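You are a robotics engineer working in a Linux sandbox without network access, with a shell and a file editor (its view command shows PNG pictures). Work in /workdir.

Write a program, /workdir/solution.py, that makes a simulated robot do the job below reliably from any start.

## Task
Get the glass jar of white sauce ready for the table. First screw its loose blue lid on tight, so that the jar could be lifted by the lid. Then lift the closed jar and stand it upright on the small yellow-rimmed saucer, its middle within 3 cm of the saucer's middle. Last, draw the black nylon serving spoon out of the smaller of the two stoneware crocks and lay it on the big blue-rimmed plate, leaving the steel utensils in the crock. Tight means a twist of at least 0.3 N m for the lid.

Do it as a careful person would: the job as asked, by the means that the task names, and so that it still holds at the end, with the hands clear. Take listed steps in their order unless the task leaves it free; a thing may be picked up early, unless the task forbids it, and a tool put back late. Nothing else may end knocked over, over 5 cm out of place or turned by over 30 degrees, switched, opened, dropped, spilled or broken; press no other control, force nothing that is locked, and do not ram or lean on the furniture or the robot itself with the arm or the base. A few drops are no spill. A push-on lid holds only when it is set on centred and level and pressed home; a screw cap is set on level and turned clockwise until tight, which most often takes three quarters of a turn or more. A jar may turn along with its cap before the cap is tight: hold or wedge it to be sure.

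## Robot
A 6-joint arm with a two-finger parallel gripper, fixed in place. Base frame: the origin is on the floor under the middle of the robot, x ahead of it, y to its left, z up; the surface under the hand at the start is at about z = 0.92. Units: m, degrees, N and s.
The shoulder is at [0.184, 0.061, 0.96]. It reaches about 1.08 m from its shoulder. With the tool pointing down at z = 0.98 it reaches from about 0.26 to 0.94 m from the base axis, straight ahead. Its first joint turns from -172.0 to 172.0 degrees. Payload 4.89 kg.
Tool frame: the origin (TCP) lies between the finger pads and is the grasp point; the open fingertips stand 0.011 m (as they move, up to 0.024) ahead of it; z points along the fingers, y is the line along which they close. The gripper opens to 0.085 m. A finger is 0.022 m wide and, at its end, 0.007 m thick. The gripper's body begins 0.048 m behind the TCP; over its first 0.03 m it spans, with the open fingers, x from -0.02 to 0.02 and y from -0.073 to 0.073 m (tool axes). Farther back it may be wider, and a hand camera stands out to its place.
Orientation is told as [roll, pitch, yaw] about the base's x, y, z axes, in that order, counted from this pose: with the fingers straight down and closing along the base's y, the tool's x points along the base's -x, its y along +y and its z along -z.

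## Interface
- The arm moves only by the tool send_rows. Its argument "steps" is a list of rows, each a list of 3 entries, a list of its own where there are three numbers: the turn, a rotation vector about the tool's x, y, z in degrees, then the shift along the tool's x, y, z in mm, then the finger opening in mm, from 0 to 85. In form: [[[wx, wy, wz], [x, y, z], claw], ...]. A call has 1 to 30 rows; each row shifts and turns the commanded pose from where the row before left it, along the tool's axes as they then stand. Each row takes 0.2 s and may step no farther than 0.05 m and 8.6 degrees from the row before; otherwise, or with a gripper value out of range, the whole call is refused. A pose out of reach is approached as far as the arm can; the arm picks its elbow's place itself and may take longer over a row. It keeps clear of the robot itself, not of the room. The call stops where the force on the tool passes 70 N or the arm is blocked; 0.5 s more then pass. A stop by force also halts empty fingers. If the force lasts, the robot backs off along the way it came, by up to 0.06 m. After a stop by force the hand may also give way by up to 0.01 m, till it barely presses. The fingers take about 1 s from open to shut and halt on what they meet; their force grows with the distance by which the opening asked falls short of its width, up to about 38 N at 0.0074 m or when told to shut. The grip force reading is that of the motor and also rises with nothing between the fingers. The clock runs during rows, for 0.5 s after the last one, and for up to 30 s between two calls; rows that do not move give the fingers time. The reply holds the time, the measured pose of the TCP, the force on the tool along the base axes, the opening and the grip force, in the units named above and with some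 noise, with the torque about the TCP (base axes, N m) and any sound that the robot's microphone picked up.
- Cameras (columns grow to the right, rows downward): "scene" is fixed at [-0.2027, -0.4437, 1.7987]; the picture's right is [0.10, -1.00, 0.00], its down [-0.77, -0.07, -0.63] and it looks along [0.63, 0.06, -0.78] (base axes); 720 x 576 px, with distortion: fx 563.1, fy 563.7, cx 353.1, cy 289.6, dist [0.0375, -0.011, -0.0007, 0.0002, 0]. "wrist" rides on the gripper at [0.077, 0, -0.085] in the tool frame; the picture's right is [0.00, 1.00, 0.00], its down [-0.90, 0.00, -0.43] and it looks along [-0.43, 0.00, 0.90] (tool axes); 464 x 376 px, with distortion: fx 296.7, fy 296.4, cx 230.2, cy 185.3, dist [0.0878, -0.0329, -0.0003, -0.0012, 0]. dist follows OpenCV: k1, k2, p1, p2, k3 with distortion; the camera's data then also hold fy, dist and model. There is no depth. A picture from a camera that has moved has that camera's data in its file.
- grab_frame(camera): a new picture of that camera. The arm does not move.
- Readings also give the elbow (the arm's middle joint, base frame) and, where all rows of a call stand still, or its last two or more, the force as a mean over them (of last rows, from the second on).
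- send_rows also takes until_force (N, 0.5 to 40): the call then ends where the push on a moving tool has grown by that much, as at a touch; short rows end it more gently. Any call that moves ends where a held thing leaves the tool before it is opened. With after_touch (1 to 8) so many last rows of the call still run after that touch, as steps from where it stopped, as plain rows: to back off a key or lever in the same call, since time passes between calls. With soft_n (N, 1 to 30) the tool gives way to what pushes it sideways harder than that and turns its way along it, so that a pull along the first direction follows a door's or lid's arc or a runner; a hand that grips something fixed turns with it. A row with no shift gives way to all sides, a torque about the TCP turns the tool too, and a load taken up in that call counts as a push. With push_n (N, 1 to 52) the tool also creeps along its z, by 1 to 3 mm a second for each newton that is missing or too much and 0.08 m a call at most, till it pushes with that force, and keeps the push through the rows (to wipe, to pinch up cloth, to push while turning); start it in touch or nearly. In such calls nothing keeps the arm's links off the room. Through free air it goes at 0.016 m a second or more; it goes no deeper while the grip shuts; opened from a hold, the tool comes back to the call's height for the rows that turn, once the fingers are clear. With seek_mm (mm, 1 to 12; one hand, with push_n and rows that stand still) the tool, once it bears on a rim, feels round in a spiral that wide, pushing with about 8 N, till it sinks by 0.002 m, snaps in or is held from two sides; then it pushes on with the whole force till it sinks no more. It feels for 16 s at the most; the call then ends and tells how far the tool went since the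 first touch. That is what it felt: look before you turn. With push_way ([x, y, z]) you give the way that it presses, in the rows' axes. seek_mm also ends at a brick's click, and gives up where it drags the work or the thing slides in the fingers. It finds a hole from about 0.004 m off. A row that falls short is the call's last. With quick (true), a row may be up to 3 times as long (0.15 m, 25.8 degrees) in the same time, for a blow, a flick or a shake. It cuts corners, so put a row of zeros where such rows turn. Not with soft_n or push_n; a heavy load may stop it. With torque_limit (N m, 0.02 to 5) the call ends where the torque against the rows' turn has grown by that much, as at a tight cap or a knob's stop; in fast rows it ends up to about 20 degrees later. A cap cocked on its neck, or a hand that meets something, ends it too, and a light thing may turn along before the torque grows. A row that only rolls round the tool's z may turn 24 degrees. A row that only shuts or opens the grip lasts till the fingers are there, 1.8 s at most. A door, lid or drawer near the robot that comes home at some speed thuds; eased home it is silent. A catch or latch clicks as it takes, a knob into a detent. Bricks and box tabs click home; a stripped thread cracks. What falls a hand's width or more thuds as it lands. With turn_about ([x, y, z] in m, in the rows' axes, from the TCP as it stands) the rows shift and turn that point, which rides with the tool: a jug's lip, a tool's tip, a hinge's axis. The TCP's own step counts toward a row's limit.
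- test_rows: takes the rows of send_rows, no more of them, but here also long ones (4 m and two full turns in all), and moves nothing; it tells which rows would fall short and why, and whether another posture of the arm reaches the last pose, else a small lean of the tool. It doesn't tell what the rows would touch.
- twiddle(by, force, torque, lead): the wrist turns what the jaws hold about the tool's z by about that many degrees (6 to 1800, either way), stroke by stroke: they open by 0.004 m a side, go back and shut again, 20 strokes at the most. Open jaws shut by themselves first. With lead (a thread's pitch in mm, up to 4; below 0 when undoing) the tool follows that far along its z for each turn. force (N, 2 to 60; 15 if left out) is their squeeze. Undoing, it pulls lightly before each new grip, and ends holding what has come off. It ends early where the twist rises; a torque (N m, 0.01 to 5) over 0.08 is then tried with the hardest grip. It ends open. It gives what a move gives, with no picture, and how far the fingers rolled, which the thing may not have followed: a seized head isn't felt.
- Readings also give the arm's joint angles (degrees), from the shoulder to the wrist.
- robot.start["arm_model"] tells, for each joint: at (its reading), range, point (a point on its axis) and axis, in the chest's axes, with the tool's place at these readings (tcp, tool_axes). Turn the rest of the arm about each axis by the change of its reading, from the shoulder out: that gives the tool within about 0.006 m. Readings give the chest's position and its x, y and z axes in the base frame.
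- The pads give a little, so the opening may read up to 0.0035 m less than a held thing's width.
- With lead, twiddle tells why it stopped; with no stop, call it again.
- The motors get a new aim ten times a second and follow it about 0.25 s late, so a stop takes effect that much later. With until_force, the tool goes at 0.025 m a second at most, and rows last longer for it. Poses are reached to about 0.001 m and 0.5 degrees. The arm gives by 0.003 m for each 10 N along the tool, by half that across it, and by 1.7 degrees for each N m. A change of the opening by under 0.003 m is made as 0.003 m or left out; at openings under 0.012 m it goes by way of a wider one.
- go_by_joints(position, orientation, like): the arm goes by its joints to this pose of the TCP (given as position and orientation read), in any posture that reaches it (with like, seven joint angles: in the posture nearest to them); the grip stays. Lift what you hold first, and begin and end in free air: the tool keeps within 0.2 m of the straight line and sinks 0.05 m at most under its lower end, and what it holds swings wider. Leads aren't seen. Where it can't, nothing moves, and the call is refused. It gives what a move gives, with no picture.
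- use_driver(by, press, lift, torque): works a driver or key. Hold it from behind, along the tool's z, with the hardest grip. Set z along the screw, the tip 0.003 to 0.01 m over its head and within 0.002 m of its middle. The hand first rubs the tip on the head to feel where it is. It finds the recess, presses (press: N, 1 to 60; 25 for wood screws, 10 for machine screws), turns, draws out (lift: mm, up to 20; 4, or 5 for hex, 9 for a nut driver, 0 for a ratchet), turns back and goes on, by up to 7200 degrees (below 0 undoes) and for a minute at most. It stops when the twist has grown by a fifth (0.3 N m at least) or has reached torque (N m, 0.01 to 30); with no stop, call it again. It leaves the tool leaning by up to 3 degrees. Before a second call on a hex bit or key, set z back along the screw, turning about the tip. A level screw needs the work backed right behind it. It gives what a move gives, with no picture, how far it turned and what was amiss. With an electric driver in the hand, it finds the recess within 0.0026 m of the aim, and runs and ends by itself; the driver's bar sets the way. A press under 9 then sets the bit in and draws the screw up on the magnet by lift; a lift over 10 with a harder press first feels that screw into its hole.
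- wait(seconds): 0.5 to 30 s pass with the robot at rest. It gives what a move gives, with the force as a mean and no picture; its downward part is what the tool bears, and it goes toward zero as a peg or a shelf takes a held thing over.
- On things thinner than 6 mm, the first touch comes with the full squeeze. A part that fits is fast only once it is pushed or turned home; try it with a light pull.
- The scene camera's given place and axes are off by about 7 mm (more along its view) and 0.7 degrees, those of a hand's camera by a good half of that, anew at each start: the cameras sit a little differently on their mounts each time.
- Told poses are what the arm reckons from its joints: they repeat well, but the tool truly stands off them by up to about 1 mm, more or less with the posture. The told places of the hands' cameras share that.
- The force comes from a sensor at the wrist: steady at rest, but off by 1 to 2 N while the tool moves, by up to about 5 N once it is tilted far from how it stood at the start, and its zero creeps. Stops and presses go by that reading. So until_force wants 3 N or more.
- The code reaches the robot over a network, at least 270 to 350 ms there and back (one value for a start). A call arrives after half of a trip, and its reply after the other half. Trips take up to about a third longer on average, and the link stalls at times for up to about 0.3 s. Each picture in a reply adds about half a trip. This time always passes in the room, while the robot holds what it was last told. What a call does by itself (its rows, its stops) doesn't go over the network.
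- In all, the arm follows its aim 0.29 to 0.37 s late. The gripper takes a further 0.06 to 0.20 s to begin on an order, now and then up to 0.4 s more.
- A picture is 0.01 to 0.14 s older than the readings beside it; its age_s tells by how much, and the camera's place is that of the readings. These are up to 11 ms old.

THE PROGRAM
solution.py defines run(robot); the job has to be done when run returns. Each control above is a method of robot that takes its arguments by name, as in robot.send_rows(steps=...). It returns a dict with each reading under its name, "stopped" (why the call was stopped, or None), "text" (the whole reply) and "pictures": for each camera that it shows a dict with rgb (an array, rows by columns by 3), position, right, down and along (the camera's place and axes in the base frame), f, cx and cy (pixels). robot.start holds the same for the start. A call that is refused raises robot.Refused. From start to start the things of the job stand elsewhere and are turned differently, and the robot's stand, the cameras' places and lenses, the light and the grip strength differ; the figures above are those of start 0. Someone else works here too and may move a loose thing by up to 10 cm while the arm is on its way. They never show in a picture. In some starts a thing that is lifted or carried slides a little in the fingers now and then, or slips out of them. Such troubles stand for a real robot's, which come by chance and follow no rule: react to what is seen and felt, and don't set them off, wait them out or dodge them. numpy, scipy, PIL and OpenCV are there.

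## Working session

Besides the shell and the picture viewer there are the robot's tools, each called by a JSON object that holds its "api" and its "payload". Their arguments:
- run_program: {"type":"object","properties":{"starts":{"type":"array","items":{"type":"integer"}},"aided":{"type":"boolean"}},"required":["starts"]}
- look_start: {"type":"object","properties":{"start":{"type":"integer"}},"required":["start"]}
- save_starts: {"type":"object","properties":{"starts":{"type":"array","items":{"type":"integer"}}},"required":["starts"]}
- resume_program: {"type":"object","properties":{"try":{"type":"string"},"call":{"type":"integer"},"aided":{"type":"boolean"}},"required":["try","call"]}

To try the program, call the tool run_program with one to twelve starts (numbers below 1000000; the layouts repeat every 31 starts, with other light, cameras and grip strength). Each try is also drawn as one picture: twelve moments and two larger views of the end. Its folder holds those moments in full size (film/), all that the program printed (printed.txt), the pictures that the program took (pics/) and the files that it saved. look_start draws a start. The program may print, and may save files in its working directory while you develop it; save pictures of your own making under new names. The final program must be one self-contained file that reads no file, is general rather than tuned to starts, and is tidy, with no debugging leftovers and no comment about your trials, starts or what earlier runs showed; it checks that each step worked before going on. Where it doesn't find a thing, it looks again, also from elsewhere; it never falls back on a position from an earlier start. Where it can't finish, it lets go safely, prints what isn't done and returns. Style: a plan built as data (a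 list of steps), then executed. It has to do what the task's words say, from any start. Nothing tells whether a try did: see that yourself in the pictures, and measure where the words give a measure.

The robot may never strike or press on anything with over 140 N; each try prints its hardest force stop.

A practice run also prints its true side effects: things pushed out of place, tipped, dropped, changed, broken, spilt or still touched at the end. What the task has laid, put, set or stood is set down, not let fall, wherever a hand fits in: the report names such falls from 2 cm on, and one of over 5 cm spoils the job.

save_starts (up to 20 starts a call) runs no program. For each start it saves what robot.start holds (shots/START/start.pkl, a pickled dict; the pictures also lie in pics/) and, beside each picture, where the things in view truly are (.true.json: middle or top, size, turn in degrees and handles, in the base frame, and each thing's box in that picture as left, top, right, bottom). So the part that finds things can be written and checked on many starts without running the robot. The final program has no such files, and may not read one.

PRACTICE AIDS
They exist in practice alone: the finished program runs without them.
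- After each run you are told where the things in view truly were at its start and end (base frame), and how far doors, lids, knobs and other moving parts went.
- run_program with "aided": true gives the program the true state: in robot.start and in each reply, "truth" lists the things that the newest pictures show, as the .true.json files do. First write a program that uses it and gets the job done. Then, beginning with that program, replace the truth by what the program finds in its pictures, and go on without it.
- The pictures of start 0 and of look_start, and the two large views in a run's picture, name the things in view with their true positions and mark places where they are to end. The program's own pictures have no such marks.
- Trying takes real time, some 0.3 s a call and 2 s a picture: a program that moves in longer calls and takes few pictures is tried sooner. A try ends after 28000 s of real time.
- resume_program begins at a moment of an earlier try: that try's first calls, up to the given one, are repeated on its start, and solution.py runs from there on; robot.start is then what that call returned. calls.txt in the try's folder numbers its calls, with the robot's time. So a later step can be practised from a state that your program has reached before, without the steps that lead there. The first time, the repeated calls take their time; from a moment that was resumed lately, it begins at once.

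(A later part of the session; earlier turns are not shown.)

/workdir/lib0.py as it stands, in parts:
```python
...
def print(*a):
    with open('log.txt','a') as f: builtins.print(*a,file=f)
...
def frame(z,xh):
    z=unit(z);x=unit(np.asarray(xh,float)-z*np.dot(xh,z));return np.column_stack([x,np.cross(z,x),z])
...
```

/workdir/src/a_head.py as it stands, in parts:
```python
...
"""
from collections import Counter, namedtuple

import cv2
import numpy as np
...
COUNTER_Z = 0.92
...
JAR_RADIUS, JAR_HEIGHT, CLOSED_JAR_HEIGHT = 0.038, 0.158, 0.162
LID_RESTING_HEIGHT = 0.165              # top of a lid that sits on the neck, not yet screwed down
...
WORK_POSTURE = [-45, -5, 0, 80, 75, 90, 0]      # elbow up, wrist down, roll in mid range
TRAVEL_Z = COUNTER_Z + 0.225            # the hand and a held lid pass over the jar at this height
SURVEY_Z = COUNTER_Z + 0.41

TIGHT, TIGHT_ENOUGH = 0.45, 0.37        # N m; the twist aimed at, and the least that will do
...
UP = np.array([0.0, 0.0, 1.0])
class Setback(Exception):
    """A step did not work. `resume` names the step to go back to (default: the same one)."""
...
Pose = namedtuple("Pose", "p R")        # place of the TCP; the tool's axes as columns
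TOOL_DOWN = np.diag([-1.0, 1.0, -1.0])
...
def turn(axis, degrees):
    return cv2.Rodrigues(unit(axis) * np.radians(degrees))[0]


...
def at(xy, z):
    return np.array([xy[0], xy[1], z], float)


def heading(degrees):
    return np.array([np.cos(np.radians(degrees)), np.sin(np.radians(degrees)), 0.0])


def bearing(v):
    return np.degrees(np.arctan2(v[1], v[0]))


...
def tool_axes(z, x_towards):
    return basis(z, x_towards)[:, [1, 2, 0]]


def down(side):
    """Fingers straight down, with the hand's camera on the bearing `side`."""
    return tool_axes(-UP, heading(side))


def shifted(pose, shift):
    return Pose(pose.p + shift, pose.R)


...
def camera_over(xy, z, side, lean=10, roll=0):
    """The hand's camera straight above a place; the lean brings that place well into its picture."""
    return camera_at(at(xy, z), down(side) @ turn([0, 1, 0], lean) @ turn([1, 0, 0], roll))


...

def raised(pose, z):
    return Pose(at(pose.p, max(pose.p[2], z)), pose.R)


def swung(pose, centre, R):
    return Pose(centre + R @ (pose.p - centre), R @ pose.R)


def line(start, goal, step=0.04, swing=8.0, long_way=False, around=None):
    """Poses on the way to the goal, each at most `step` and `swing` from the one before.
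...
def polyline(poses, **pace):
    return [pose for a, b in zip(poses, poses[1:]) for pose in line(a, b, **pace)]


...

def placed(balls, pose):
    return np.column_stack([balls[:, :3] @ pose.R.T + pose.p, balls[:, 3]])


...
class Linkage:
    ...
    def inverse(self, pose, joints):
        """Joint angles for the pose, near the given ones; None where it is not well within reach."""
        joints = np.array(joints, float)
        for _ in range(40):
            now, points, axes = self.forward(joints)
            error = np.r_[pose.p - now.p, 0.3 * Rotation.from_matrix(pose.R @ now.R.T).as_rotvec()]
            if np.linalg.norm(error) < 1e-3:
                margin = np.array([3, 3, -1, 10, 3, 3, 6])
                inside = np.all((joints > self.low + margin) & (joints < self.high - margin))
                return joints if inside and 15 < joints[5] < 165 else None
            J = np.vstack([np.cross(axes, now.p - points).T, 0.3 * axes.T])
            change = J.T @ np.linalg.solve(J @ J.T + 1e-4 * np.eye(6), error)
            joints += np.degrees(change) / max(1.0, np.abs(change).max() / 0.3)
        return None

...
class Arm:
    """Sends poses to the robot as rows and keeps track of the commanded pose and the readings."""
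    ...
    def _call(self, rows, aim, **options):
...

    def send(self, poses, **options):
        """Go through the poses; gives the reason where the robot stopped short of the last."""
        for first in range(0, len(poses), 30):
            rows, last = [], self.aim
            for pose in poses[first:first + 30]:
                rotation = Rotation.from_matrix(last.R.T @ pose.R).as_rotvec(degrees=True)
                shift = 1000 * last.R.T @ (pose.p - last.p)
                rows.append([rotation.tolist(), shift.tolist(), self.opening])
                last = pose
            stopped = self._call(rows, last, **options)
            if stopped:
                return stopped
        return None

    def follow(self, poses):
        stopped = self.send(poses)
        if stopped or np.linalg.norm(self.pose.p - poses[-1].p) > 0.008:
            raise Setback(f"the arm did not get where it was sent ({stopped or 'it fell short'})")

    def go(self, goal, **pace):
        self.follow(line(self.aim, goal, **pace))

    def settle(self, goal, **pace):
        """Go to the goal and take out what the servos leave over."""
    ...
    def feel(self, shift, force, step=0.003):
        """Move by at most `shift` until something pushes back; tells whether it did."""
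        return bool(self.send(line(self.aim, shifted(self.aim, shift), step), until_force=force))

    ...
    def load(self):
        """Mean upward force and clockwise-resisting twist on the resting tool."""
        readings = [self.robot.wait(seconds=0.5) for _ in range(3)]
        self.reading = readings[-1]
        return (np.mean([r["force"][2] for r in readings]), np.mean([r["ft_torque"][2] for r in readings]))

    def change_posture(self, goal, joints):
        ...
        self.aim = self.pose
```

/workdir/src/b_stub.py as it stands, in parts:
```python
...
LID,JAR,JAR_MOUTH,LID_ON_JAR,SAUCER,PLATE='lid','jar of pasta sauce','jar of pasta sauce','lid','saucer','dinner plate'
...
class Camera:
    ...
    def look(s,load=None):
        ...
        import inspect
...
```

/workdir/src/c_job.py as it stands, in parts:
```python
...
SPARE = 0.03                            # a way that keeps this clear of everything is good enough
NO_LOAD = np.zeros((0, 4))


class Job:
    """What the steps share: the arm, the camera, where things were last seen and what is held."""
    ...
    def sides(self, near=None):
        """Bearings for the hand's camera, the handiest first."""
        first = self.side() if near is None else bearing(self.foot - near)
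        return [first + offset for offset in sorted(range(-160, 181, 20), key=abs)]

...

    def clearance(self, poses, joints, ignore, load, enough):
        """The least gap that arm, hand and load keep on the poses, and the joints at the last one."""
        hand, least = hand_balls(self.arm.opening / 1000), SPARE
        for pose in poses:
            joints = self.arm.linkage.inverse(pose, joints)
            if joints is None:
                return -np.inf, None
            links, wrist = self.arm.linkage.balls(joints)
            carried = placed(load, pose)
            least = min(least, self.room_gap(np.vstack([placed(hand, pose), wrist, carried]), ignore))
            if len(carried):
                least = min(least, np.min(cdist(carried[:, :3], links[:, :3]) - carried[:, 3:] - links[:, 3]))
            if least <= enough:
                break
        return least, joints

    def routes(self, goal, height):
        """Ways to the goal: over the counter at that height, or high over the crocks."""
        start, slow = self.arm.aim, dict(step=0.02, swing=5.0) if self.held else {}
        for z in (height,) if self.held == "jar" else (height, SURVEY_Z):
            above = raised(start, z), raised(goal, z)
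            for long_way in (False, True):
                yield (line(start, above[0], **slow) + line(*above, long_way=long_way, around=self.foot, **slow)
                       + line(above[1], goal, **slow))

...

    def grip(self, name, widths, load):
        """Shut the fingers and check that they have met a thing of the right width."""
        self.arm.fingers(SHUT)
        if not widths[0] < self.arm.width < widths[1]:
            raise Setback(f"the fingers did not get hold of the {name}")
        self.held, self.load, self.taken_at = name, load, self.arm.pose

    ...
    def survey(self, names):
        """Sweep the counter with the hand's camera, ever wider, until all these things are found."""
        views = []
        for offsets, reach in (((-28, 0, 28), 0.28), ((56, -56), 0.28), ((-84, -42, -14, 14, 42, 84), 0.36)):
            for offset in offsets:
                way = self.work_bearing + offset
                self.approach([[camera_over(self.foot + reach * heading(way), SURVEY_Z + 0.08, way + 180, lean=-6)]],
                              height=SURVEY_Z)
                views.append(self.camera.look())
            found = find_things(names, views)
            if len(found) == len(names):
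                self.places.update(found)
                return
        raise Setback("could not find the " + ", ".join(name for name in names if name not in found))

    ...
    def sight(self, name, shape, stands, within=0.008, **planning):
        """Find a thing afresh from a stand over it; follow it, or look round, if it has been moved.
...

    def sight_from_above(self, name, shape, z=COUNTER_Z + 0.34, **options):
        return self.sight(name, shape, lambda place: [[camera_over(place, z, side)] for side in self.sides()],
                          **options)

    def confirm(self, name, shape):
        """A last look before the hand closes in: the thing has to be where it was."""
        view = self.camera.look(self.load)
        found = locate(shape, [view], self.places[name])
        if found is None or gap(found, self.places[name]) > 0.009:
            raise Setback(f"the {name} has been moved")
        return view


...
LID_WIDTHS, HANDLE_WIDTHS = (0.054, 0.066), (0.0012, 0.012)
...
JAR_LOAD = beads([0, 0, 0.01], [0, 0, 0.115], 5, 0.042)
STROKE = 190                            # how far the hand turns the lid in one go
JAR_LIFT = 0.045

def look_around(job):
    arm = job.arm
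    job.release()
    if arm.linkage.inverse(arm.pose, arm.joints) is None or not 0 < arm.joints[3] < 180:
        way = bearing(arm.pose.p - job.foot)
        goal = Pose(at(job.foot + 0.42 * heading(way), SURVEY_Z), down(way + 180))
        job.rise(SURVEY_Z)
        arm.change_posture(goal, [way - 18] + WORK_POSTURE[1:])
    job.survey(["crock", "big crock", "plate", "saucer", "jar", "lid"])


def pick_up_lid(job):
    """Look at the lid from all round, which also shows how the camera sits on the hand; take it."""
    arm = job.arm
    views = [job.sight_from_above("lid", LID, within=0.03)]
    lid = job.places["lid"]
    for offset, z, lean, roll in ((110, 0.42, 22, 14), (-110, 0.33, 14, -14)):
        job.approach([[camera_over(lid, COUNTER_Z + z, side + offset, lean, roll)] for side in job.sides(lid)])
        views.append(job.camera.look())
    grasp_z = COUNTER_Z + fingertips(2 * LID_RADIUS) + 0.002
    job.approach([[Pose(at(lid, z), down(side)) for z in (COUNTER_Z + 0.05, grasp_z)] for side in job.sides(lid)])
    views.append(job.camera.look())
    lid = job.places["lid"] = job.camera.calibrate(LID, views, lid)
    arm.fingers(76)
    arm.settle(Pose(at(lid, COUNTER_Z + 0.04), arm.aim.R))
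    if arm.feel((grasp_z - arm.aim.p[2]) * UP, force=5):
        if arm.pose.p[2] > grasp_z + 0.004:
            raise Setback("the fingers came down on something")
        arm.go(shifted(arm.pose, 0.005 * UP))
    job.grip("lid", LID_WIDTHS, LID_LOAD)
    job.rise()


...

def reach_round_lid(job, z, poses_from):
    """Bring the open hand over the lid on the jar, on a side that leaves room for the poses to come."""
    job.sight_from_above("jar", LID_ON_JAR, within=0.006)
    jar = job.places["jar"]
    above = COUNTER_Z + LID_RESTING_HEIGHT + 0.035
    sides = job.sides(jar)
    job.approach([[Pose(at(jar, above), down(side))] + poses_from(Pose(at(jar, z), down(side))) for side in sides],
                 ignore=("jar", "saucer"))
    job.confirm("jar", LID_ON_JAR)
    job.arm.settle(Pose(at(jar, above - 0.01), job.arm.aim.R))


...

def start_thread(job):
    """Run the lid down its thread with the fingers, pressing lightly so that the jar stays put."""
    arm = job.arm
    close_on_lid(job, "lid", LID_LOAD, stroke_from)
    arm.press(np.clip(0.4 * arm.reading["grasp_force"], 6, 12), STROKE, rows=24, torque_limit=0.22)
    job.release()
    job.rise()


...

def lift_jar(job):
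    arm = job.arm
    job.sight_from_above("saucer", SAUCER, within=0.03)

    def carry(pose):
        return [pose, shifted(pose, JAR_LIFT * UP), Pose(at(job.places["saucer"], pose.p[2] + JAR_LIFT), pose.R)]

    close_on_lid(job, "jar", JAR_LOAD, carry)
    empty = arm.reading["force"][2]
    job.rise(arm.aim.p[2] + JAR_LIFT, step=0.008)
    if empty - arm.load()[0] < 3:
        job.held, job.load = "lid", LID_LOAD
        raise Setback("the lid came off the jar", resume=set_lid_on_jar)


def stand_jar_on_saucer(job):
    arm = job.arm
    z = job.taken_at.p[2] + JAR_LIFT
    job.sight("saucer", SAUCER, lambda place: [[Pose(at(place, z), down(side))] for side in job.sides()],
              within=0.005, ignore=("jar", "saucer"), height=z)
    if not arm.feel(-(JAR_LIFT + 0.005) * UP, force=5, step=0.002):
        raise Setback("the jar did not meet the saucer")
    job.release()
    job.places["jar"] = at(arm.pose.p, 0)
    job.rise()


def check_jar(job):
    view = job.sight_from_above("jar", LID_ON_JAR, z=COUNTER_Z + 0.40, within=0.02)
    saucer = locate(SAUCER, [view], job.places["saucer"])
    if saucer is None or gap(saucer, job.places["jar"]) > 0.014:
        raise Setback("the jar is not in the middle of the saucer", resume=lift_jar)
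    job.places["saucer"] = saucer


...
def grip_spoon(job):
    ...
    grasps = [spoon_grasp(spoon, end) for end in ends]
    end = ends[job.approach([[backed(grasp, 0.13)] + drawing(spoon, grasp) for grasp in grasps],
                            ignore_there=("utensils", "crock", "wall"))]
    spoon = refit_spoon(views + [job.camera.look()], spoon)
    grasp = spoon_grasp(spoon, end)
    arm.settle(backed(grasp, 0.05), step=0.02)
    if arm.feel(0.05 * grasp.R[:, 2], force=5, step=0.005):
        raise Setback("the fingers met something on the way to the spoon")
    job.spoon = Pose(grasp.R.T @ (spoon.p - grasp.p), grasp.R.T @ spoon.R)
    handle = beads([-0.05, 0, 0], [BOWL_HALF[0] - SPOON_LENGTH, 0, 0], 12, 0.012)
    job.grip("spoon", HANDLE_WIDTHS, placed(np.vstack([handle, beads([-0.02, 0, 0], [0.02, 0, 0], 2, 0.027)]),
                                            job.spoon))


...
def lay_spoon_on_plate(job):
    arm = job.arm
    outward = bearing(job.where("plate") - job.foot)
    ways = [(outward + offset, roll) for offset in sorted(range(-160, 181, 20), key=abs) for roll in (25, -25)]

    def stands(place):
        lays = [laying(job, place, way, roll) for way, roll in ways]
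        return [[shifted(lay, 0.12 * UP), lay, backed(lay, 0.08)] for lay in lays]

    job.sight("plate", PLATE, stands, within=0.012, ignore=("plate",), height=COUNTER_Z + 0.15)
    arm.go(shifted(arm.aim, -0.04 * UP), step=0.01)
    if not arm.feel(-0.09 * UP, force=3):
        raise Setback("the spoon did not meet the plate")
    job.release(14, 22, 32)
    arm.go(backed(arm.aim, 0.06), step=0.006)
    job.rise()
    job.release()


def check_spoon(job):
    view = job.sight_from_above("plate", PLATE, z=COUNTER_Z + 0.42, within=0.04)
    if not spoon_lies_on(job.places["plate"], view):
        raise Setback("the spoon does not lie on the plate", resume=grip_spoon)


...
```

View /workdir/v/a.png

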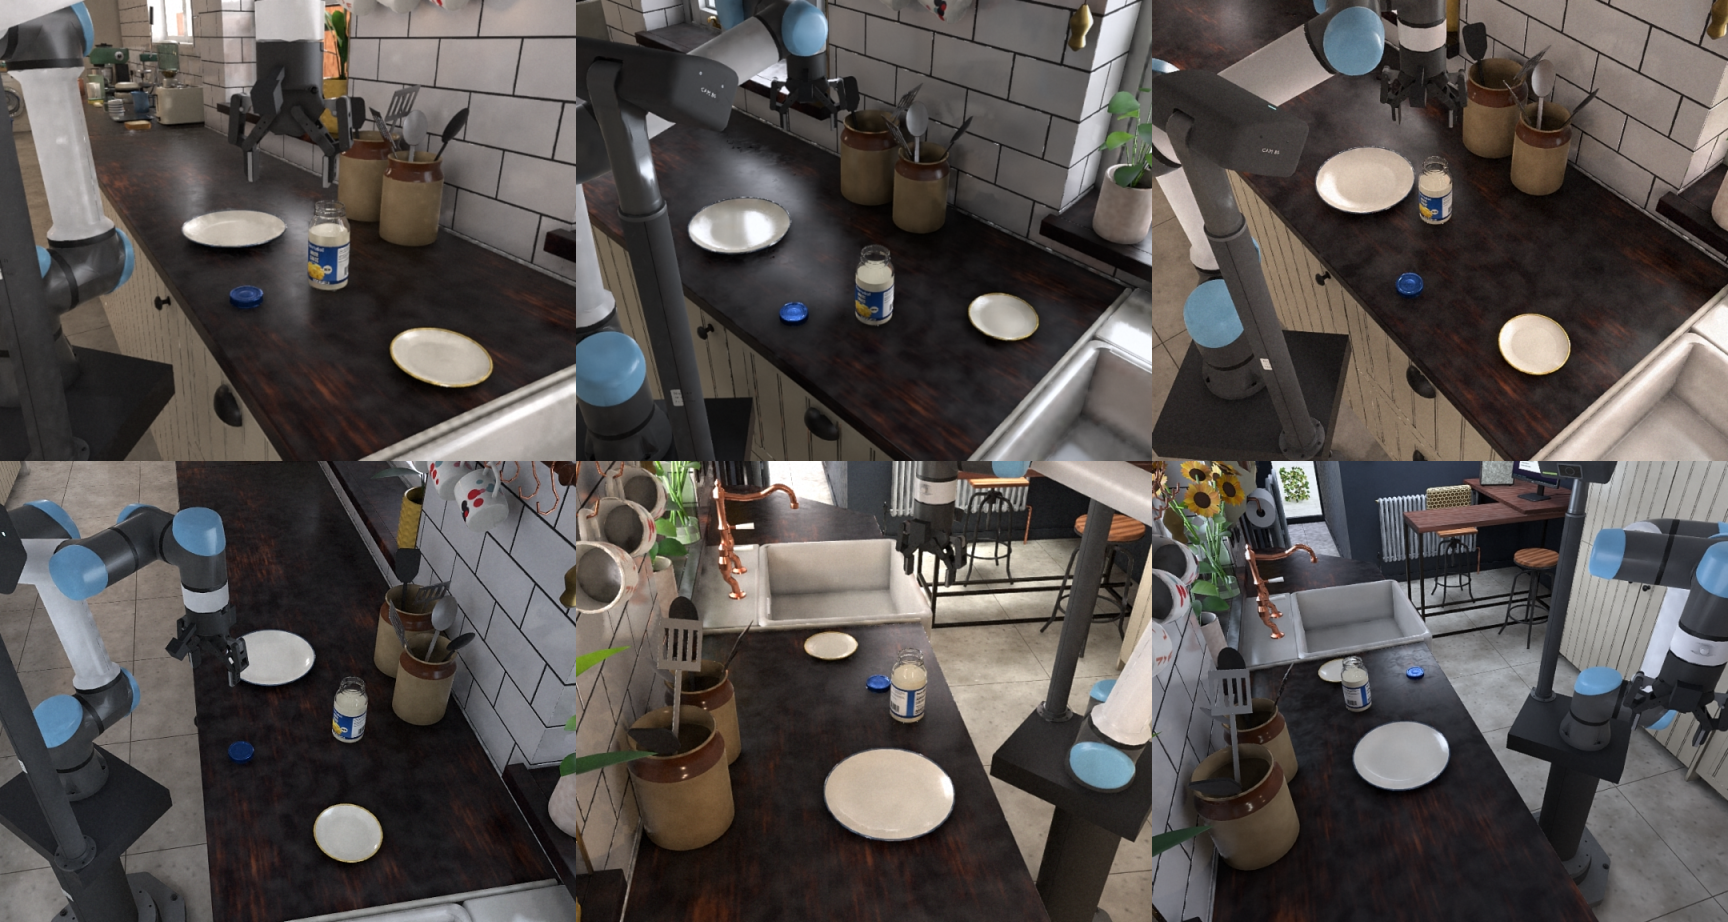

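View /workdir/runs/010_start3/film.png

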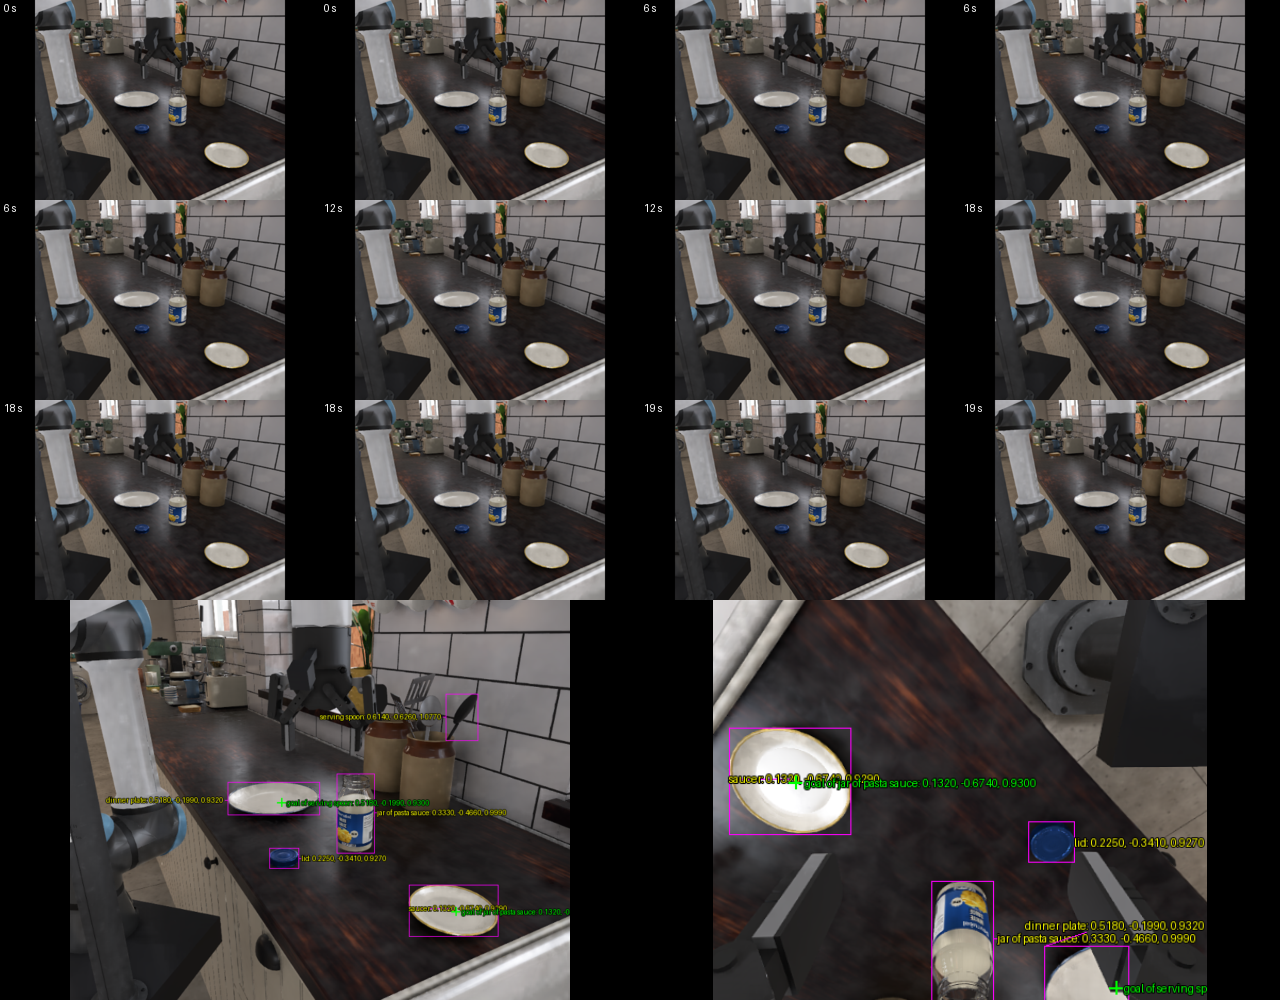

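```bash
cd /workdir; cat src/a_head.py > solution.py; cat >> solution.py <<'E'
import builtins
def log(*a):
    with open('log.txt','a') as f: builtins.print(*a,file=f)
def rows_of(last,poses):
    rows=[]
    for pose in poses:
        rows.append([Rotation.from_matrix(last.R.T @ pose.R).as_rotvec(degrees=True).tolist(),(1000 * last.R.T @ (pose.p - last.p)).tolist(),85]);last=pose
    return rows
def run(robot):
    arm=Arm(robot);foot=arm.linkage.foot
    first=True
    for z in (1.15,1.2,1.25,1.3,1.35):
        for r in (0.36,0.45,0.55,0.7):
            bs=list(range(-50,-135,-5))
            poses=[Pose(at(foot+r*heading(b),z),down(b+180)) for b in bs]
            t=robot.test_rows(steps=rows_of(arm.pose,poses))
            if first or (z==1.3 and r==0.45): log({k:v for k,v in t.items()});first=False
            log(z,r,t['text'][:200].replace('\n',' | '))
E
```

```text
(no output)
```

{"api": "run_program", "payload": {"starts": [0], "aided": true}}

```text
start 0: the program ran to its end; ended at 7 s after 20 calls; force stops 0; side effects: none; picture: runs/011_start0/film.png
truly, at the start (base frame, m): jar of pasta sauce middle [0.452, -0.564, 0.999], turned 55.0 degrees; saucer middle [0.288, -0.747, 0.929], turned -70.0 degrees; serving spoon middle [0.614, -0.696, 1.077], turned -130.0 degrees; dinner plate middle [0.471, -0.221, 0.932], turned -176.0 degrees
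truly, at the end (base frame, m): jar of pasta sauce middle [0.452, -0.564, 0.999], turned 55.0 degrees; saucer middle [0.288, -0.747, 0.929], turned -70.0 degrees; serving spoon middle [0.614, -0.696, 1.077], turned -130.0 degrees; dinner plate middle [0.471, -0.221, 0.932], turned -176.0 degrees
```

```bash
cd /workdir; cat runs/011_start0/log.txt | cut -c1-900
```

```text
{'stopped': None, 'text': "would fall short: row 9, 10, 11, 12, 13, 14, 15, 16, 17 (row 9: the arm would meet the robot's body; short by 0.03 m and 5.0 degrees; no clear posture reaches the last pose from here; it does with the tool turned by [11.0, -10.0, 0.0] degrees about the base axes)", 'would fall short': "row 9, 10, 11, 12, 13, 14, 15, 16, 17 (row 9: the arm would meet the robot's body; short by 0.03 m and 5.0 degrees; no clear posture reaches the last pose from here; it does with the tool turned by [11.0, -10.0, 0.0] degrees about the base axes)", 'truth': [{'name': 'jar of pasta sauce', 'centre': [0.452, -0.564, 0.999], 'size': [0.076, 0.076, 0.158], 'yaw': 55.0, 'tilt': 0, 'foot_top_z': [0.92, 1.078]}, {'name': 'saucer', 'centre': [0.288, -0.747, 0.929], 'size': [0.14, 0.14, 0.019], 'yaw': -70.0, 'tilt': 0, 'foot_top_z': [0.92, 0.939]}, {'name': 'serving spoon', 'centre': [0.61
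1.15 0.36 would fall short: row 9, 10, 11, 12, 13, 14, 15, 16, 17 (row 9: the arm would meet the robot's body; short by 0.03 m and 5.0 degrees; no clear posture reaches the last pose from here; it does with the
1.15 0.45 would fall short: row 10, 11, 12, 13, 14, 15, 16, 17 (row 10: the arm would meet the robot's body; short by 0.011 m and 1.0 degrees; another posture of the arm reaches the last pose)
1.15 0.55 would fall short: row 12, 13, 14, 15, 16, 17 (row 12: the arm would meet the robot's body; short by 0.045 m and 5.0 degrees; another posture of the arm reaches the last pose)
1.15 0.7 would fall short: row 12, 13, 14, 15, 16, 17 (row 12: the arm would meet the robot's body; short by 0.064 m and 5.0 degrees; no clear posture reaches the last pose from here)
1.2 0.36 would fall short: row 9, 10, 11, 12, 13, 14, 15, 16, 17 (row 9: the arm would meet the robot's body; short by 0.03 m and 5.0 degrees; no clear posture reaches the last pose from here; it does with the
1.2 0.45 would fall short: row 10, 11, 12, 13, 14, 15, 16, 17 (row 10: the arm would meet the robot's body; short by 0.028 m and 4.0 degrees; another posture of the arm reaches the last pose)
1.2 0.55 would fall short: row 12, 13, 14, 15, 16, 17 (row 12: the arm would meet the robot's body; short by 0.045 m and 5.0 degrees; another posture of the arm reaches the last pose)
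1.2 0.7 would fall short: row 12, 13, 14, 15, 16, 17 (row 12: the arm would meet the robot's body; short by 0.056 m and 4.0 degrees; no clear posture reaches the last pose from here; it does with the tool tur
1.25 0.36 would fall short: row 6, 7, 8, 9, 10, 11, 12, 13, 14, 15, 16, 17 (row 6: the arm would meet the robot's body; short by 0.03 m and 5.0 degrees; no clear posture reaches the last pose from here; it does
1.25 0.45 would fall short: row 8, 9, 10, 11, 12, 13, 14, 15, 16, 17 (row 8: the arm would meet the robot's body; short by 0.022 m and 3.0 degrees; another posture of the arm reaches the last pose)
1.25 0.55 would fall short: row 11, 12, 13, 14, 15, 16, 17 (row 11: the arm would meet the robot's body; short by 0.019 m and 2.0 degrees; no clear posture reaches the last pose from here; it does with the tool
1.25 0.7 would fall short: row 12, 13, 14, 15, 16, 17 (row 12: the arm would meet the robot's body; short by 0.039 m and 3.0 degrees; no clear posture reaches the last pose from here)
1.3 0.36 would fall short: row 3, 4, 5, 6, 7, 8, 9, 10, 11, 12, 13, 14, 15, 16, 17 (row 3: the arm would meet the robot's body; short by 0.012 m and 2.0 degrees; no clear posture reaches the last pose from her
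{'stopped': None, 'text': "would fall short: row 7, 8, 9, 10, 11, 12, 13, 14, 15, 16, 17 (row 7: the arm would meet the robot's body; short by 0.037 m and 5.0 degrees; another posture of the arm reaches the last pose)", 'would fall short': "row 7, 8, 9, 10, 11, 12, 13, 14, 15, 16, 17 (row 7: the arm would meet the robot's body; short by 0.037 m and 5.0 degrees; another posture of the arm reaches the last pose)", 'truth': [{'name': 'jar of pasta sauce', 'centre': [0.452, -0.564, 0.999], 'size': [0.076, 0.076, 0.158], 'yaw': 55.0, 'tilt': 0, 'foot_top_z': [0.92, 1.078]}, {'name': 'saucer', 'centre': [0.288, -0.747, 0.929], 'size': [0.14, 0.14, 0.019], 'yaw': -70.0, 'tilt': 0, 'foot_top_z': [0.92, 0.939]}, {'name': 'serving spoon', 'centre': [0.614, -0.696, 1.077], 'size': [0.338, 0.053, 0.009], 'yaw': -130.0, 'tilt': 62, 'foot_top_z': [0.926, 1.228], 'handles': [[0.647, -0.657, 0.981]]}, {
1.3 0.45 would fall short: row 7, 8, 9, 10, 11, 12, 13, 14, 15, 16, 17 (row 7: the arm would meet the robot's body; short by 0.037 m and 5.0 degrees; another posture of the arm reaches the last pose)
1.3 0.55 would fall short: row 10, 11, 12, 13, 14, 15, 16, 17 (row 10: the arm would meet the robot's body; short by 0.021 m and 2.0 degrees; no clear posture reaches the last pose from here; it does with the 
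1.3 0.7 would fall short: row 1, 2, 3, 4, 5, 6, 7, 8, 9, 10, 11, 12, 13, 14, 15, 16, 17 (row 1: joint 3 at its end (1 is at the shoulder); short by 0.012 m and 2.0 degrees; no clear posture reaches the last p
1.35 0.36 would fall short: row 3, 4, 5, 6, 7, 8, 9, 10, 11, 12, 13, 14, 15, 16, 17 (row 3: the arm would meet the robot's body; short by 0.012 m and 2.0 degrees; no clear posture reaches the last pose from her
1.35 0.45 would fall short: row 7, 8, 9, 10, 11, 12, 13, 14, 15, 16, 17 (row 7: the arm would meet the robot's body; short by 0.036 m and 5.0 degrees; no clear posture reaches the last pose from here; it does w
1.35 0.55 would fall short: row 9, 10, 11, 12, 13, 14, 15, 16, 17 (row 9: the arm would meet the robot's body; short by 0.013 m and 1.0 degrees; no clear posture reaches the last pose from here; it does with th
1.35 0.7 would fall short: row 1, 2, 3, 4, 5, 6, 7, 8, 9, 10, 11, 12, 13, 14, 15, 16, 17 (row 1: joint 3 at its end (1 is at the shoulder); short by 0.061 m and 8.0 degrees; no clear posture reaches the last p
```

```bash
cd /workdir; python3 - <<'E'
s=open('src/a_head.py').read()
s=s.replace("TRAVEL_Z = COUNTER_Z + 0.225 ","TRAVEL_Z = COUNTER_Z + 0.210 ")
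s=s.replace("SURVEY_Z = COUNTER_Z + 0.41\n","HIGH_Z = COUNTER_Z + 0.39               # and over the utensils in the crocks at this one\n")
s=s.replace("margin = np.array([3, 3, -1, 10, 3, 3, 6])","margin = np.array([3, 3, -1, 6, 3, 3, 6])")
s=s.replace('''def down(side):
    """Fingers straight down, with the hand's camera on the bearing `side`."""
    return tool_axes(-UP, heading(side))
''','''def down(side, lean=0):
    """Fingers down, with the hand's camera on the bearing `side`; a lean tips them towards that side."""
    return tool_axes(-UP, heading(side)) @ turn([0, 1, 0], lean)
''')
s=s.replace("down(side) @ turn([0, 1, 0], lean) @ turn([1, 0, 0], roll))","down(side, lean) @ turn([1, 0, 0], roll))")
old=s[s.index("    def send(self"):s.index("    def follow(")]
new='''    def _rows(self, poses):
        return [[Rotation.from_matrix(last.R.T @ pose.R).as_rotvec(degrees=True).tolist(),
                 (1000 * last.R.T @ (pose.p - last.p)).tolist(), self.opening]
                for last, pose in zip([self.aim] + poses, poses)]

    def can_follow(self, poses):
        """Whether the robot finds these poses within reach and clear of its own body."""
        some = [poses[k] for k in np.linspace(0, len(poses) - 1, min(len(poses), 30)).round().astype(int)]
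        return "row" not in str(self.robot.test_rows(steps=self._rows(some)).get("would fall short"))

    def send(self, poses, **options):
        """Go through the poses; gives the reason where the robot stopped short of the last."""
        for first in range(0, len(poses), 30):
            some = poses[first:first + 30]
            stopped = self._call(self._rows(some), some[-1], **options)
            if stopped:
                return stopped
        return None

'''
s=s.replace(old,new)
s=s.replace('''def swung(pose''','''def level_at(pose, z):
    return Pose(at(pose.p, z), pose.R)


def swung(pose''')
s=s.replace('''def raised(pose, z):
    return Pose(at(pose.p, max(pose.p[2], z)), pose.R)


def level_at(pose, z):
    return Pose(at(pose.p, z), pose.R)
''','''def at_height(pose, z):
    return Pose(at(pose.p, z), pose.R)


def raised(pose, z):
    return at_height(pose, max(pose.p[2], z))
''')
s=s.replace('''def placed(balls, pose):''','''def seen_from(frame, pose):
    return Pose(frame.R.T @ (pose.p - frame.p), frame.R.T @ pose.R)


def placed(balls, pose):''')
open('src/a_head.py','w').write(s)

s=open('src/c_job.py').read()
old=s[s.index("    def routes(self"):s.index("    def grip(self")]
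new='''    def routes(self, goal):
        """Ways to the goal: straight over the jar, high over the crocks, or low under the robot's head."""
        start, slow = self.arm.aim, dict(step=0.02, swing=5.0) if self.held else {}
        vias = [(raised(start, z), raised(goal, z)) for z in (TRAVEL_Z, HIGH_Z)]
        vias += [(at_height(start, z), at_height(goal, z)) for z in (TRAVEL_Z, TRAVEL_Z - 0.02)]
        for first, second in [(start, goal)] if self.held == "jar" else vias:
            for long_way in (False, True):
                yield (line(start, first, **slow) + line(first, second, long_way=long_way, around=self.foot, **slow)
                       + line(second, goal, **slow))

    def approach(self, options, ignore=(), ignore_there=()):
        """Go to the first pose of the option (a list of poses to come) that has the most room."""
        best, choice = 0.0, None
        for number, poses in enumerate(options):
            work = polyline(poses)
            for route in self.routes(poses[0]):
                room, joints = self.clearance(route, self.arm.joints, ignore, best)
                if room <= best:
                    continue
                room_there = self.clearance(work, joints, ignore + ignore_there, best)[0]
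                if room_there <= best:
                    break
                if self.arm.can_follow(route + work):
                    best, choice = min(room, room_there), (number, route)
                    if best >= room_there:
                        break
            if best >= SPARE:
                break
        if choice is None:
            raise Setback("there is no clear way for the arm")
        self.arm.follow(choice[1])
        return choice[0]

    def rise(self):
        """Straight up to the travelling height, or as far as the arm reaches."""
        self.arm.send(line(self.arm.aim, raised(self.arm.aim, TRAVEL_Z), step=0.02))

'''
s=s.replace(old,new)
s=s.replace("def clearance(self, poses, joints, ignore, load, enough):","def clearance(self, poses, joints, ignore, too_little):")
s=s.replace("carried = placed(load, pose)","carried = placed(self.load, pose)").replace("if least <= enough:","if least <= too_little:")
old=s[s.index("        views = []\n        for offsets, reach"):s.index("            found = find_things")]
new='''        views = []
        for offsets, reach in (((-28, 0, 28), 0.62), ((56, -56), 0.62), ((-42, -14, 14, 42, 70, -70), 0.75)):
            for offset in offsets:
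                spot = self.foot + reach * heading(self.work_bearing + offset)
                with suppress(Setback):
                    self.approach([[camera_over(spot + 0.33 * heading(side), COUNTER_Z + 0.47, side, lean=-7)]
                                   for side in self.sides(spot)[:9]])
                    views.append(self.camera.look(self.load))
'''
s=s.replace(old,new)
old=s[s.index("    def sight_from_above("):s.index("    def confirm(")]
new='''    def sight_from_above(self, name, shape, within):
        def stands(place):
            return [[camera_over(place + short * heading(side), COUNTER_Z + 0.34, side, lean)]
                    for short, lean in ((0, 10), (0.12, -10), (0.22, -20)) for side in self.sides()]

        return self.sight(name, shape, stands, within)

'''
s=s.replace(old,new)
s=s.replace('''        way = bearing(arm.pose.p - job.foot)
        goal = Pose(at(job.foot + 0.42 * heading(way), SURVEY_Z), down(way + 180))
        job.rise(SURVEY_Z)
        arm.change_posture(goal, [way - 18] + WORK_POSTURE[1:])
''','''        way = job.work_bearing
        arm.change_posture(Pose(at(job.foot + 0.46 * heading(way), COUNTER_Z + 0.35), down(way + 180)),
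                           [way - 17] + WORK_POSTURE[1:])
''')
s=s.replace('''    for offset, z, lean, roll in ((110, 0.42, 22, 14), (-110, 0.33, 14, -14)):
        job.approach([[camera_over(lid, COUNTER_Z + z, side + offset, lean, roll)] for side in job.sides(lid)])
''','''    for offset, z, lean, roll in ((110, 0.36, 22, 14), (-110, 0.29, 14, -14)):
        job.approach([[camera_over(lid, COUNTER_Z + z, side + offset, lean, roll)] for side in job.sides(lid)])
''')
old=s[s.index("def reach_round_lid("):s.index("def start_thread")]
new='''def reach_round_lid(job, z, poses_from, leans=(0,)):
    """Bring the open hand over the lid on the jar, on a side that leaves room for the poses to come."""
    job.sight_from_above("jar", LID_ON_JAR, within=0.006)
    jar, above = job.places["jar"], COUNTER_Z + LID_RESTING_HEIGHT + 0.03
    hands = [Pose(at(jar, z), down(side, lean)) for lean in leans for side in job.sides(jar)]
    hand = hands[job.approach([[at_height(hand, above)] + poses_from(hand) for hand in hands],
                              ignore=("jar", "saucer"))]
    job.confirm("jar", LID_ON_JAR)
    job.arm.settle(at_height(hand, above - 0.005))


def stroke_from(pose):
    return [Pose(pose.p, pose.R @ turn(UP, angle)) for angle in np.linspace(0, STROKE, 4)]


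def close_on_lid(job, name, balls, poses_from, leans=(0,)):
    """Grip the lid on the jar; the balls are what then hangs under the TCP."""
    arm, z = job.arm, COUNTER_Z + CLOSED_JAR_HEIGHT - 0.009
    reach_round_lid(job, z, poses_from, leans)
    if arm.feel((z - arm.aim.p[2]) * UP, force=6):
        raise Setback("the fingers came down on the lid")
    job.grip(name, LID_WIDTHS, placed(balls, Pose(np.zeros(3), arm.aim.R.T @ TOOL_DOWN)))


'''
s=s.replace(old,new)
s=s.replace('''    close_on_lid(job, "jar", JAR_LOAD, carry)
    empty = arm.reading["force"][2]
    job.rise(arm.aim.p[2] + JAR_LIFT, step=0.008)
''','''    close_on_lid(job, "jar", JAR_LOAD, carry, leans=(0, -15, -30))
    arm.go(shifted(arm.aim, JAR_LIFT * UP), step=0.008)
''')
s=s.replace('''    job.sight_from_above("saucer", SAUCER, within=0.03)
''','''    job.sight_from_above("saucer", SAUCER, within=0.03)
    empty = arm.load()[0]
''')
s=s.replace('''        return [pose, shifted(pose, JAR_LIFT * UP), Pose(at(job.places["saucer"], pose.p[2] + JAR_LIFT), pose.R)]
''','''        lifted = shifted(pose, JAR_LIFT * UP)
        return [pose, lifted, over_saucer(job, lifted, job.places["saucer"])]
''')
s=s.replace('''def lift_jar(job):''','''def over_saucer(job, hand, place, yaw=0):
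    """The hand's pose once it has been swung round the robot's foot to that place."""
    sweep = bearing(place - job.foot) - bearing(hand.p - job.foot)
    return Pose(at(place, hand.p[2]), turn(UP, sweep + yaw) @ hand.R)


def lift_jar(job):''')
s=s.replace('''    z = job.taken_at.p[2] + JAR_LIFT
    job.sight("saucer", SAUCER, lambda place: [[Pose(at(place, z), down(side))] for side in job.sides()],
              within=0.005, ignore=("jar", "saucer"), height=z)
''','''    job.sight("saucer", SAUCER, lambda place: [[over_saucer(job, arm.aim, place, yaw)] for yaw in YAWS],
              within=0.005, ignore=("jar", "saucer"))
''')
s=s.replace("for offset in sorted(range(-160, 181, 20), key=abs)]","for offset in YAWS]").replace("for offset in sorted(range(-160, 181, 20), key=abs) for roll","for offset in YAWS for roll")
s=s.replace("NO_LOAD = np.zeros((0, 4))\n","NO_LOAD = np.zeros((0, 4))\nYAWS = sorted(range(-160, 181, 20), key=abs)\n")
s=s.replace('job.sight_from_above("jar", LID_ON_JAR, z=COUNTER_Z + 0.40, within=0.02)','job.sight_from_above("jar", LID_ON_JAR, within=0.02)')
s=s.replace('job.sight_from_above("plate", PLATE, z=COUNTER_Z + 0.42, within=0.04)','job.sight_from_above("plate", PLATE, within=0.04)')
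s=s.replace(', ignore=("plate",), height=COUNTER_Z + 0.15)',', ignore=("plate",))')
s=s.replace("job.spoon = Pose(grasp.R.T @ (spoon.p - grasp.p), grasp.R.T @ spoon.R)","job.spoon = seen_from(grasp, spoon)")
s=s.replace("JAR_LIFT = 0.045","JAR_LIFT = 0.04")
open('src/c_job.py','w').write(s)
s=open('src/a_head.py').read()
s=s.replace("from collections import Counter, namedtuple\n","from collections import Counter, namedtuple\nfrom contextlib import suppress\n")
open('src/a_head.py','w').write(s)
s=open('src/z_debug.py').read()
s+='''_cf=Arm.can_follow
def _cf2(self,poses):
    r=_cf(self,poses)
    if not r: log('    test_rows says no')
    return r
Arm.can_follow=_cf2
_ap=Job.approach
def _ap2(self,options,**k):
    t=_time.process_time();n=_ap(self,options,**k);log('    approach option',n,'of',len(options),'cpu %.1f'%(_time.process_time()-t));return n
Job.approach=_ap2
'''
open('src/z_debug.py','w').write(s)
E
cat > mk.sh <<'E'
#!/bin/bash
# usage: mk.sh stub|debug|final
cd /workdir
case $1 in
 stub) cat src/a_head.py src/b_stub.py src/c_job.py src/z_debug.py > solution.py;;
 debug) cat src/a_head.py src/b_vision.py src/c_job.py src/z_debug.py src/z_eyes.py > solution.py;;
 final) cat src/a_head.py src/b_vision.py src/c_job.py > solution.py;;
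esac
python3 -c "import solution"
E
chmod +x mk.sh; ./mk.sh stub
```

```text
(no output)
```

{"api": "run_program", "payload": {"starts": [3], "aided": true}}

```text
start 3: the program crashed; ended at 9 s after 8 calls; force stops 0; side effects: none; picture: runs/012_start3/film.png
truly, at the start (base frame, m): jar of pasta sauce middle [0.333, -0.466, 0.999], turned -122.0 degrees; saucer middle [0.132, -0.674, 0.929], turned 73.0 degrees; serving spoon middle [0.614, -0.626, 1.077], turned -130.0 degrees; dinner plate middle [0.518, -0.199, 0.932], turned 51.0 degrees; lid middle [0.225, -0.341, 0.927], turned 135.0 degrees
truly, at the end (base frame, m): jar of pasta sauce middle [0.333, -0.466, 0.999], turned -122.0 degrees; saucer middle [0.132, -0.674, 0.929], turned 73.0 degrees; serving spoon middle [0.614, -0.626, 1.077], turned -130.0 degrees; dinner plate middle [0.518, -0.199, 0.932], turned 51.0 degrees; lid middle [0.225, -0.341, 0.927], turned 135.0 degrees
Traceback (most recent call last):
  File "solution.py", line 899, in run
    step.action(job)
    ~~~~~~~~~~~^^^^^
  File "solution.py", line 934, in g
    try: return step.action(job)
                ~~~~~~~~~~~^^^^^
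  File "solution.py", line 600, in look_around
    job.survey(["crock", "big crock", "plate", "saucer", "jar", "lid"])
    ~~~~~~~~~~^^^^^^^^^^^^^^^^^^^^^^^^^^^^^^^^^^^^^^^^^^^^^^^^^^^^^^^^^
  File "solution.py", line 533, in survey
    views.append(self.camera.look(self.load))
                 ~~~~~~~~~~~~~~~~^^^^^^^^^^^
  File "solution.py", line 370, in look
    log('  look',r['time'],[f.function for f in inspect.stack()[1:4]],list(seen))
                 ~^^^^^^^^
KeyError: 'time'
```

```bash
cd /workdir; sed -i "s/log('  look',r\['time'\],/log('  look',/" src/b_stub.py; ./mk.sh stub; wc -l src/*; cat runs/012_start3/log.txt | cut -c1-200
```

```text
  348 src/a_head.py
   53 src/b_stub.py
  513 src/c_job.py
   38 src/z_debug.py
  952 total
STEP find the things
    _call {} 1 t 1.1 p [0.0527, -0.4714, 1.2063] F [0.2, 0.2, 0.1] Tz 0.0 w 0.0853 0.1 j7 -107.4
    test_rows says no
    test_rows says no
    test_rows says no
    test_rows says no
    _call {} 24 t 8.6 p [0.3477, -0.2782, 1.3152] F [-0.2, 0.0, -0.7] Tz 0.0 w 0.0853 0.0 j7 13.3
    approach option 1 of 9 cpu 0.1
SETBACK KeyError('time')
  cpu 0.1
```

{"api": "run_program", "payload": {"starts": [3], "aided": true}}

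```text
start 3: the program ran to its end; ended at 660 s after 439 calls; force stops 0; side effects: none; picture: runs/013_start3/film.png
truly, at the start (base frame, m): jar of pasta sauce middle [0.333, -0.466, 0.999], turned -122.0 degrees; saucer middle [0.132, -0.674, 0.929], turned 73.0 degrees; serving spoon middle [0.614, -0.626, 1.077], turned -130.0 degrees; dinner plate middle [0.518, -0.199, 0.932], turned 51.0 degrees; lid middle [0.225, -0.341, 0.927], turned 135.0 degrees
truly, at the end (base frame, m): jar of pasta sauce middle [0.333, -0.471, 0.999], turned -47.0 degrees; saucer middle [0.132, -0.674, 0.929], turned 73.0 degrees; serving spoon middle [0.614, -0.626, 1.077], turned -130.0 degrees; dinner plate middle [0.518, -0.199, 0.932], turned 51.0 degrees; lid middle [0.333, -0.471, 1.074], turned -60.0 degrees; slotted turner middle [0.6, -0.576, 1.073], turned 117.0 degrees; small stoneware crock middle [0.624, -0.595, 1.016], turned 135.0 degrees; serving spoon middle [0.647, -0.585, 1.064], turned -1.0 degrees; slotted turner middle [0.743, -0.512, 1.092], turned -149.0 degrees
truly, parts that move: sink-side top drawer slides from 0 (shut) to 420 (open) mm: 0 at the start, 0 to 0 on the way, 0 at the end
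screw the lid tight: the lid takes only 0.04 N m so far
screw the lid tight: the lid takes only 0.30 N m so far
screw the lid tight: the lid takes only 0.34 N m so far
screw the lid tight: the lid takes only 0.21 N m so far
Not done: screw the lid tight; lift the jar; stand the jar on the saucer; check the jar on the saucer; take hold of the black spoon; draw the spoon out of the crock; lay the spoon on the plate; check the spoon on the plate.
```

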